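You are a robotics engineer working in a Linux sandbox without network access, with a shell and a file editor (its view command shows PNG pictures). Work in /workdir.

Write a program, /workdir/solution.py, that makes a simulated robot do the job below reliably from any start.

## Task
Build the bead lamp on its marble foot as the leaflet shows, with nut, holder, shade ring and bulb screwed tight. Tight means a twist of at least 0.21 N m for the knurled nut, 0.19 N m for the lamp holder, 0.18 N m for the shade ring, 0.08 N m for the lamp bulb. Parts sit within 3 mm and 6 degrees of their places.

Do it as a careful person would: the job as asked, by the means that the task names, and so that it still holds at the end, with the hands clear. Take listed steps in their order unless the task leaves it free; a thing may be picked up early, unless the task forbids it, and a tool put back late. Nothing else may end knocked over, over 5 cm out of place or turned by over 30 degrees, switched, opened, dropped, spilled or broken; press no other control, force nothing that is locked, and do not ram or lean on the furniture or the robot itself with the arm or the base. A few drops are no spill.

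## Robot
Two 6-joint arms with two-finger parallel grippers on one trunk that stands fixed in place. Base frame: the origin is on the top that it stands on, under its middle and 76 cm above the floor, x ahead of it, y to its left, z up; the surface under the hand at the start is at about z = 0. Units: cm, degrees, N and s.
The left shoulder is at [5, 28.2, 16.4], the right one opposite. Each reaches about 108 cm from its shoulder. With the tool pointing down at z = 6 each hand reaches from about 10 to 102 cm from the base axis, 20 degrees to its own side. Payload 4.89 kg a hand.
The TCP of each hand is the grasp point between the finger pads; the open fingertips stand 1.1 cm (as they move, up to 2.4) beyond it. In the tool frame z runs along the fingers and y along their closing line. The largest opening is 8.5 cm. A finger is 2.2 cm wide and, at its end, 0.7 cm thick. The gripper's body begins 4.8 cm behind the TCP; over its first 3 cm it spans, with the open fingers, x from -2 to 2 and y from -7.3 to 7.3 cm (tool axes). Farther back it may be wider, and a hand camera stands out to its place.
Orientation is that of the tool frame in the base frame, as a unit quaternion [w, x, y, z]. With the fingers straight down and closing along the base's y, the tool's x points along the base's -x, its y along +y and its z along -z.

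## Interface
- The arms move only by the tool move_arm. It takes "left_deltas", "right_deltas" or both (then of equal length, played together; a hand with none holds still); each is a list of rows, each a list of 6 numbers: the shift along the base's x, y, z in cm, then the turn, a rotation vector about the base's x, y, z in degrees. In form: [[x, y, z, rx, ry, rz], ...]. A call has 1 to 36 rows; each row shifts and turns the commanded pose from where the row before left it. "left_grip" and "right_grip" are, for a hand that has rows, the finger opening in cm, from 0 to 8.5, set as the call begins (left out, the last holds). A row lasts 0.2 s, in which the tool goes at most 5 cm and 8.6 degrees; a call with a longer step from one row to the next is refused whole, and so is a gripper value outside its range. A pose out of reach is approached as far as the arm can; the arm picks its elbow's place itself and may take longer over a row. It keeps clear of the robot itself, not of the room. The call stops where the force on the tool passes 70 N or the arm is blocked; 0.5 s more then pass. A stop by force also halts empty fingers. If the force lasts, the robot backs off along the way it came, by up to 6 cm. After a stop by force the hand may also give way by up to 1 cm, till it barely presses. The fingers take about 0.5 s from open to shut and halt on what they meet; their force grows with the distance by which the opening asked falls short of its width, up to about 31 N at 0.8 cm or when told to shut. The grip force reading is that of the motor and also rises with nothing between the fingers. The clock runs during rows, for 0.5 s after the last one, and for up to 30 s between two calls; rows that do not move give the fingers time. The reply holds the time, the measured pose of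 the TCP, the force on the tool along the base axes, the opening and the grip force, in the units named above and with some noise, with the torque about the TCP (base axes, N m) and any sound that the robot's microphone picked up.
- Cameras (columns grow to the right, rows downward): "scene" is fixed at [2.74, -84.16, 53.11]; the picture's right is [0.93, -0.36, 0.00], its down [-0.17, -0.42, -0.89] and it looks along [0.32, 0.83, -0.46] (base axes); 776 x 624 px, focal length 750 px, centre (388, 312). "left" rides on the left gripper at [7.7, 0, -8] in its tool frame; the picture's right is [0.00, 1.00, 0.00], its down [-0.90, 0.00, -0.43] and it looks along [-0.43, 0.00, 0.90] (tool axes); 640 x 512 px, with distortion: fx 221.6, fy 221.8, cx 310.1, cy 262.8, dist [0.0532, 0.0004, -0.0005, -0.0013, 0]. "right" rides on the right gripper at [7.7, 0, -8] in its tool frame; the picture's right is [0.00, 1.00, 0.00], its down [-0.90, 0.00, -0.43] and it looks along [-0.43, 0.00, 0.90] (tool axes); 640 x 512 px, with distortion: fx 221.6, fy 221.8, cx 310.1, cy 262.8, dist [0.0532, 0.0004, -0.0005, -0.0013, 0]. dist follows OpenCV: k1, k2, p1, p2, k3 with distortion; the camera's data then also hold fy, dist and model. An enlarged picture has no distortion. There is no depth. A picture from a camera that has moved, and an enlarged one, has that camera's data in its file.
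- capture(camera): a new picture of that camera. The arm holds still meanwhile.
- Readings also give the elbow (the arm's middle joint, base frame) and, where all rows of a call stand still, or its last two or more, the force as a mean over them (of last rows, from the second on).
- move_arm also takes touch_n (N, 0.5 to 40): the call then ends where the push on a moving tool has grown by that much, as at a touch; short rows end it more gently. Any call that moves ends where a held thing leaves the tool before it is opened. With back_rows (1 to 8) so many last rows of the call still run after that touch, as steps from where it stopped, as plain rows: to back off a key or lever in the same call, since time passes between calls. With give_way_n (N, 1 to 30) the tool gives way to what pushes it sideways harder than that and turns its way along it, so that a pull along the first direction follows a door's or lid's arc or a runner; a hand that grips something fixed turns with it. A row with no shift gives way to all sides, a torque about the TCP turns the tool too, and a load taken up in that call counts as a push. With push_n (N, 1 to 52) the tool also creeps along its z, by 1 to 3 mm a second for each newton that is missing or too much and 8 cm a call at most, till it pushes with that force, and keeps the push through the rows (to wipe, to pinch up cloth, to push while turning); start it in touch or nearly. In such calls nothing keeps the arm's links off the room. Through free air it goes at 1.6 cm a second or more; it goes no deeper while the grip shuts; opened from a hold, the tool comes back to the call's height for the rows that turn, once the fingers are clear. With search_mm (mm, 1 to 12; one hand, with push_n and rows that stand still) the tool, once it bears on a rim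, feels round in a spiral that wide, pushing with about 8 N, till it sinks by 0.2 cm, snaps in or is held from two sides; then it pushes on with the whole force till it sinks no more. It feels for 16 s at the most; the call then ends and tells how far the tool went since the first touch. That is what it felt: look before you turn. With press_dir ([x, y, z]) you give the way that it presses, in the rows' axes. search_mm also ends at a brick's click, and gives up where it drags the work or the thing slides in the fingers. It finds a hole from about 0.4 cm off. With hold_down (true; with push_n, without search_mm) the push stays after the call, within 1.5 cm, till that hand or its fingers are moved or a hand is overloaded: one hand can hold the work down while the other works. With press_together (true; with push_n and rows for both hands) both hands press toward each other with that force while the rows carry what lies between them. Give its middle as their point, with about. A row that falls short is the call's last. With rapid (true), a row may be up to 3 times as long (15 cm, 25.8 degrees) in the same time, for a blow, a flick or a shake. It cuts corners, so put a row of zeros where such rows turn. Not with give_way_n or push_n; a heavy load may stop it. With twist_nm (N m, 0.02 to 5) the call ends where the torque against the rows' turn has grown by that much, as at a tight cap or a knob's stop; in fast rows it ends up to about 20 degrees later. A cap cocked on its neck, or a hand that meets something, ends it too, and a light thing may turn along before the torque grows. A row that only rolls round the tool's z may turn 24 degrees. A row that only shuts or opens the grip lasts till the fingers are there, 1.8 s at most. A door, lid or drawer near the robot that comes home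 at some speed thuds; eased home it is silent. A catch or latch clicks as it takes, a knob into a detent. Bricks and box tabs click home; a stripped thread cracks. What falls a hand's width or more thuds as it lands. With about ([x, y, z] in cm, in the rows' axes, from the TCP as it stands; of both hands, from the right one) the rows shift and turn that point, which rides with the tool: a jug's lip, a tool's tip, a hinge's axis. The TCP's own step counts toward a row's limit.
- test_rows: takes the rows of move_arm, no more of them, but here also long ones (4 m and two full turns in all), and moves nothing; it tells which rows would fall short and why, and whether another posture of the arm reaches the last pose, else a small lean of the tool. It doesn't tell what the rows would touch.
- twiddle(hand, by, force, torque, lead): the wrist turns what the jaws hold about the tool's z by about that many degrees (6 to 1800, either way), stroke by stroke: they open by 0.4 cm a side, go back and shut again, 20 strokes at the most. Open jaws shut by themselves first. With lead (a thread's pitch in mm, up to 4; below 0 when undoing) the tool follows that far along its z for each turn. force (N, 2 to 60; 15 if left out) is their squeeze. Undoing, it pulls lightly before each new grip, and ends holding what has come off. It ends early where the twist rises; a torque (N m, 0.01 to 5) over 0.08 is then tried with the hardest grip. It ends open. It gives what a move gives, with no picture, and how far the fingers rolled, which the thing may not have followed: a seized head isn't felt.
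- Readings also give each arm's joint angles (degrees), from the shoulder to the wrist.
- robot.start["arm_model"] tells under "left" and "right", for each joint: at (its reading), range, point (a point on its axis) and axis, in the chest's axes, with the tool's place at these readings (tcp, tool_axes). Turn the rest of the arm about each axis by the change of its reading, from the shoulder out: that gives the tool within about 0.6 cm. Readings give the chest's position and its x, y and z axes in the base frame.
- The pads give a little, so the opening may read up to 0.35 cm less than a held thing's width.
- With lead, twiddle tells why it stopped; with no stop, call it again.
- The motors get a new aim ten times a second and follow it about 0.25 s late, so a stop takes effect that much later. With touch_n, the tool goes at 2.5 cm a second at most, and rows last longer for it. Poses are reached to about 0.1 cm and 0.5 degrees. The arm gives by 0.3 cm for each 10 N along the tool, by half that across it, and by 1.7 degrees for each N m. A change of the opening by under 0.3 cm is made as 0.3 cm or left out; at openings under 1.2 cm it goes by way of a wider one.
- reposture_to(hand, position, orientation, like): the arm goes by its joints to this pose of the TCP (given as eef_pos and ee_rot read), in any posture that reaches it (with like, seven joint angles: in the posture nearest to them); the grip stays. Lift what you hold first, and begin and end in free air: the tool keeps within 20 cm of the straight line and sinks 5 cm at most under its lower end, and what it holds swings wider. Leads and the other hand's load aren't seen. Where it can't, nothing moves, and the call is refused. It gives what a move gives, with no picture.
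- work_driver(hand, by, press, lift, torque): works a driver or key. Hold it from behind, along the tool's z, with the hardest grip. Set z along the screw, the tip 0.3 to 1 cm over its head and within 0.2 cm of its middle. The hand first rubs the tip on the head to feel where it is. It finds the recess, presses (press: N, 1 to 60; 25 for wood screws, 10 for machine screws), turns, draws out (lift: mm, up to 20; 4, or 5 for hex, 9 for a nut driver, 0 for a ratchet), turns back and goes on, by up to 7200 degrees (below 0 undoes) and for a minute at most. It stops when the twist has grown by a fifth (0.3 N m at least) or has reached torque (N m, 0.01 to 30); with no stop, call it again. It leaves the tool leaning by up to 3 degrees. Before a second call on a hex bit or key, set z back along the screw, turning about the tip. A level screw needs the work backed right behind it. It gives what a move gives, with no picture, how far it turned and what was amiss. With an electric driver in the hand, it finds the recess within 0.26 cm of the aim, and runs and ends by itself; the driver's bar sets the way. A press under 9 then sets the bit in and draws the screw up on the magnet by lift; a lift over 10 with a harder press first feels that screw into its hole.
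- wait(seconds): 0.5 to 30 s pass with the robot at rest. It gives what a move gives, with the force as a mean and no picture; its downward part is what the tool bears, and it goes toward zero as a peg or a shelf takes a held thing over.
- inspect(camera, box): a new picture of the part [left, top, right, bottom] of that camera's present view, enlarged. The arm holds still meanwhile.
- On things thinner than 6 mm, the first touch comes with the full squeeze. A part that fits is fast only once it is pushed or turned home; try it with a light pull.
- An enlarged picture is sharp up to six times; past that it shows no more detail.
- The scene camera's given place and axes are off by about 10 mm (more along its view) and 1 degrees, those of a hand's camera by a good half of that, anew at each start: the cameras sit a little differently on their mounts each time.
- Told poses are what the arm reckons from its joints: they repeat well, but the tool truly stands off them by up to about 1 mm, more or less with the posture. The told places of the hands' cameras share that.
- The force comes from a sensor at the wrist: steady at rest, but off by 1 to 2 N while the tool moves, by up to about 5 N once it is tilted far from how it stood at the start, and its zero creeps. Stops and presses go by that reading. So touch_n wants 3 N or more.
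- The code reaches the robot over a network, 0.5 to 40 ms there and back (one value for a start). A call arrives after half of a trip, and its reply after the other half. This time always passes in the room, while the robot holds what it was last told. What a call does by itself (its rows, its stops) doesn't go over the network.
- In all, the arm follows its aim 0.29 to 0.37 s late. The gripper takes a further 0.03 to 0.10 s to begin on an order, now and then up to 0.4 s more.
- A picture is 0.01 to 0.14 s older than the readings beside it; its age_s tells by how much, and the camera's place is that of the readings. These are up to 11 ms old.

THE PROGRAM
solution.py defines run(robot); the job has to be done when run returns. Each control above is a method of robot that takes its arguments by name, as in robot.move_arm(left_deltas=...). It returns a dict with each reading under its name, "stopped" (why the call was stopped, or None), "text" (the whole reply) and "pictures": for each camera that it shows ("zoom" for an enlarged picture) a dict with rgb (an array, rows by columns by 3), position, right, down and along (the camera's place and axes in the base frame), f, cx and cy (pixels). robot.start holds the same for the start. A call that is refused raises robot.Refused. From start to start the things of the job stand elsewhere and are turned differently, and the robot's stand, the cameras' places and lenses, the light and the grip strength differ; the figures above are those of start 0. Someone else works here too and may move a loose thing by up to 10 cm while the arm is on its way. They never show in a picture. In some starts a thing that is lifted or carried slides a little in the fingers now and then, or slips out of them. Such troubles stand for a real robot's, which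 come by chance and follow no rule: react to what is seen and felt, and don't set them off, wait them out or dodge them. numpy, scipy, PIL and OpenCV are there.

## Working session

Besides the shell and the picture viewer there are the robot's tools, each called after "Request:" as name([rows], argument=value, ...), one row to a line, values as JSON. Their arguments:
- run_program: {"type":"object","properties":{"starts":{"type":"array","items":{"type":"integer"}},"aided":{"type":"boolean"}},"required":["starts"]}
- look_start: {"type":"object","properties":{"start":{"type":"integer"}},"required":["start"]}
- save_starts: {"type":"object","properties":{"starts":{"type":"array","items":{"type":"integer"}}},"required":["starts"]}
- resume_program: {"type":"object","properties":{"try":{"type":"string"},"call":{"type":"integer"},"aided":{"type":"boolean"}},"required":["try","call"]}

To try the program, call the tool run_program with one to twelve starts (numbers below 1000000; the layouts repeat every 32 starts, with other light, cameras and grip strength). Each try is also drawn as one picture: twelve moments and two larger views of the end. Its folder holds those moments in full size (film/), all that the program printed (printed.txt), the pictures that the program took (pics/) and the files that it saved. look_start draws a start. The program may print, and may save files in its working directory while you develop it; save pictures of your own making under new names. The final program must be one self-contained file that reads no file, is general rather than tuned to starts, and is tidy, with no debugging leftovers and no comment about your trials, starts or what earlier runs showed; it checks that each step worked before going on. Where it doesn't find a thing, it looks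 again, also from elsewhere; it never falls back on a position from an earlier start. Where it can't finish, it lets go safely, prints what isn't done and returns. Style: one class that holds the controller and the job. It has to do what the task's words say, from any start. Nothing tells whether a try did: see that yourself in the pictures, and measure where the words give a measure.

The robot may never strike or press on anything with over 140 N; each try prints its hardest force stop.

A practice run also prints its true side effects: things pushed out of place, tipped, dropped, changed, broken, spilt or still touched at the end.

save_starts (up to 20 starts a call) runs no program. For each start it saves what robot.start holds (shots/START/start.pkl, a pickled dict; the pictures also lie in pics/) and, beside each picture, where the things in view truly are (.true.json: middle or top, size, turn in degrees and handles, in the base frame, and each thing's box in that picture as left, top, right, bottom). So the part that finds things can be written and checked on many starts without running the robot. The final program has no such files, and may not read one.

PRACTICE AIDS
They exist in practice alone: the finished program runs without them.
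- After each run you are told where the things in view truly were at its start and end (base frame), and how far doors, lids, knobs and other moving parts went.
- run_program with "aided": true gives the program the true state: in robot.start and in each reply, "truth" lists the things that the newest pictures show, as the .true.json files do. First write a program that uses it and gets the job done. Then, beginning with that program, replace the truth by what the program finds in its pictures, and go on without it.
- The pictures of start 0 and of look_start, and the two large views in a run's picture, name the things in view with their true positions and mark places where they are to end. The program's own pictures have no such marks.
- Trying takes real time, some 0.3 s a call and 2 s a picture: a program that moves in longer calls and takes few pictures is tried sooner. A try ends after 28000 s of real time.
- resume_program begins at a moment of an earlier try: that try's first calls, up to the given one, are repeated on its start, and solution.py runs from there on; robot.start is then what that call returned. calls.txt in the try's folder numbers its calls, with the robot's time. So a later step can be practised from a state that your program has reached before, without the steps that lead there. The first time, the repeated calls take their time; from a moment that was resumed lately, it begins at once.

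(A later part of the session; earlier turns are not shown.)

View /tmp/ends.png

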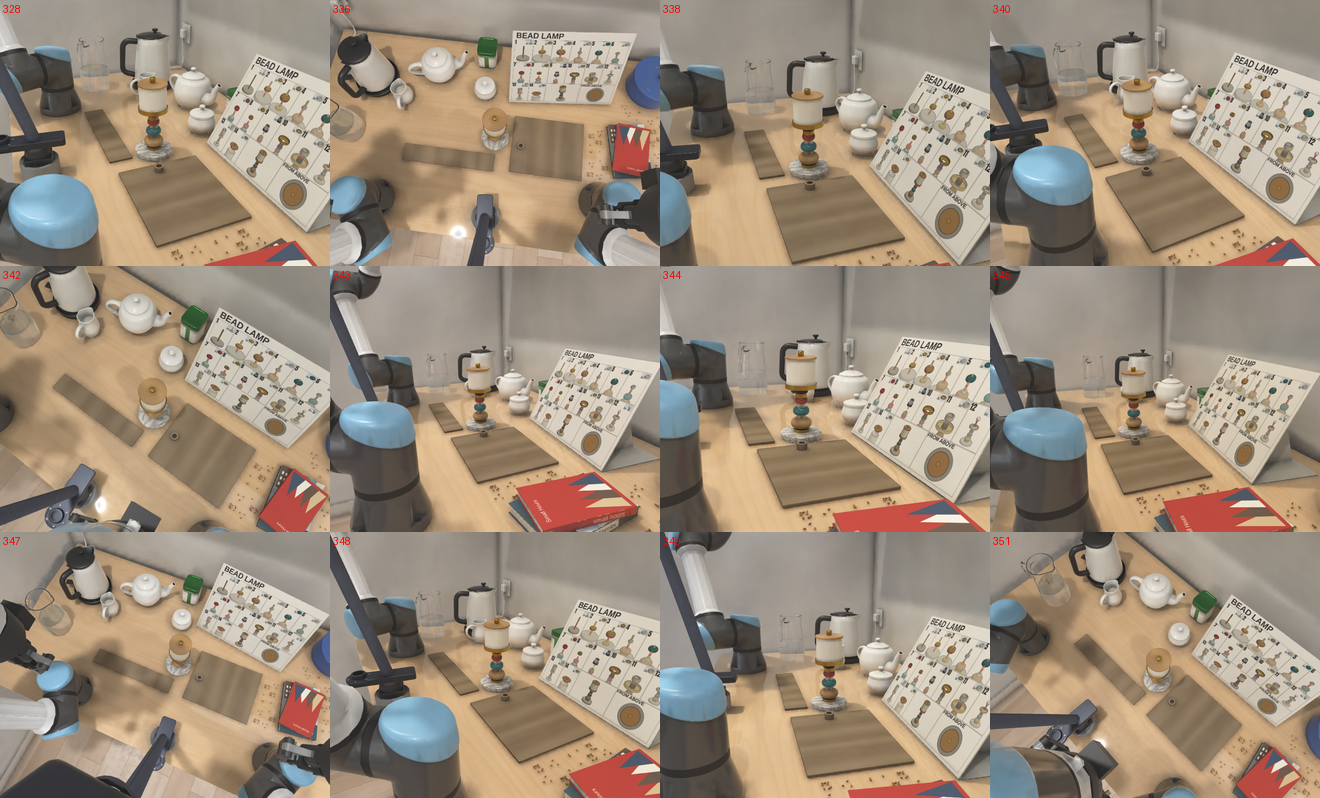

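View /tmp/bulbs.png

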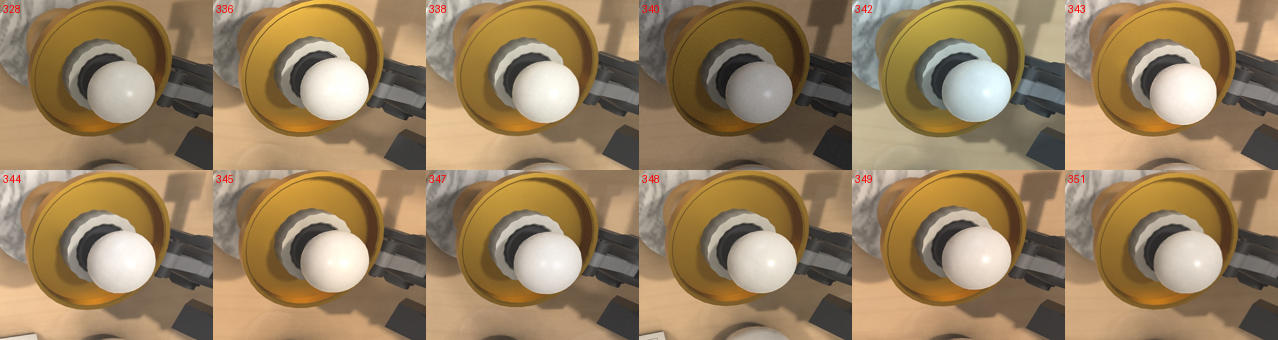

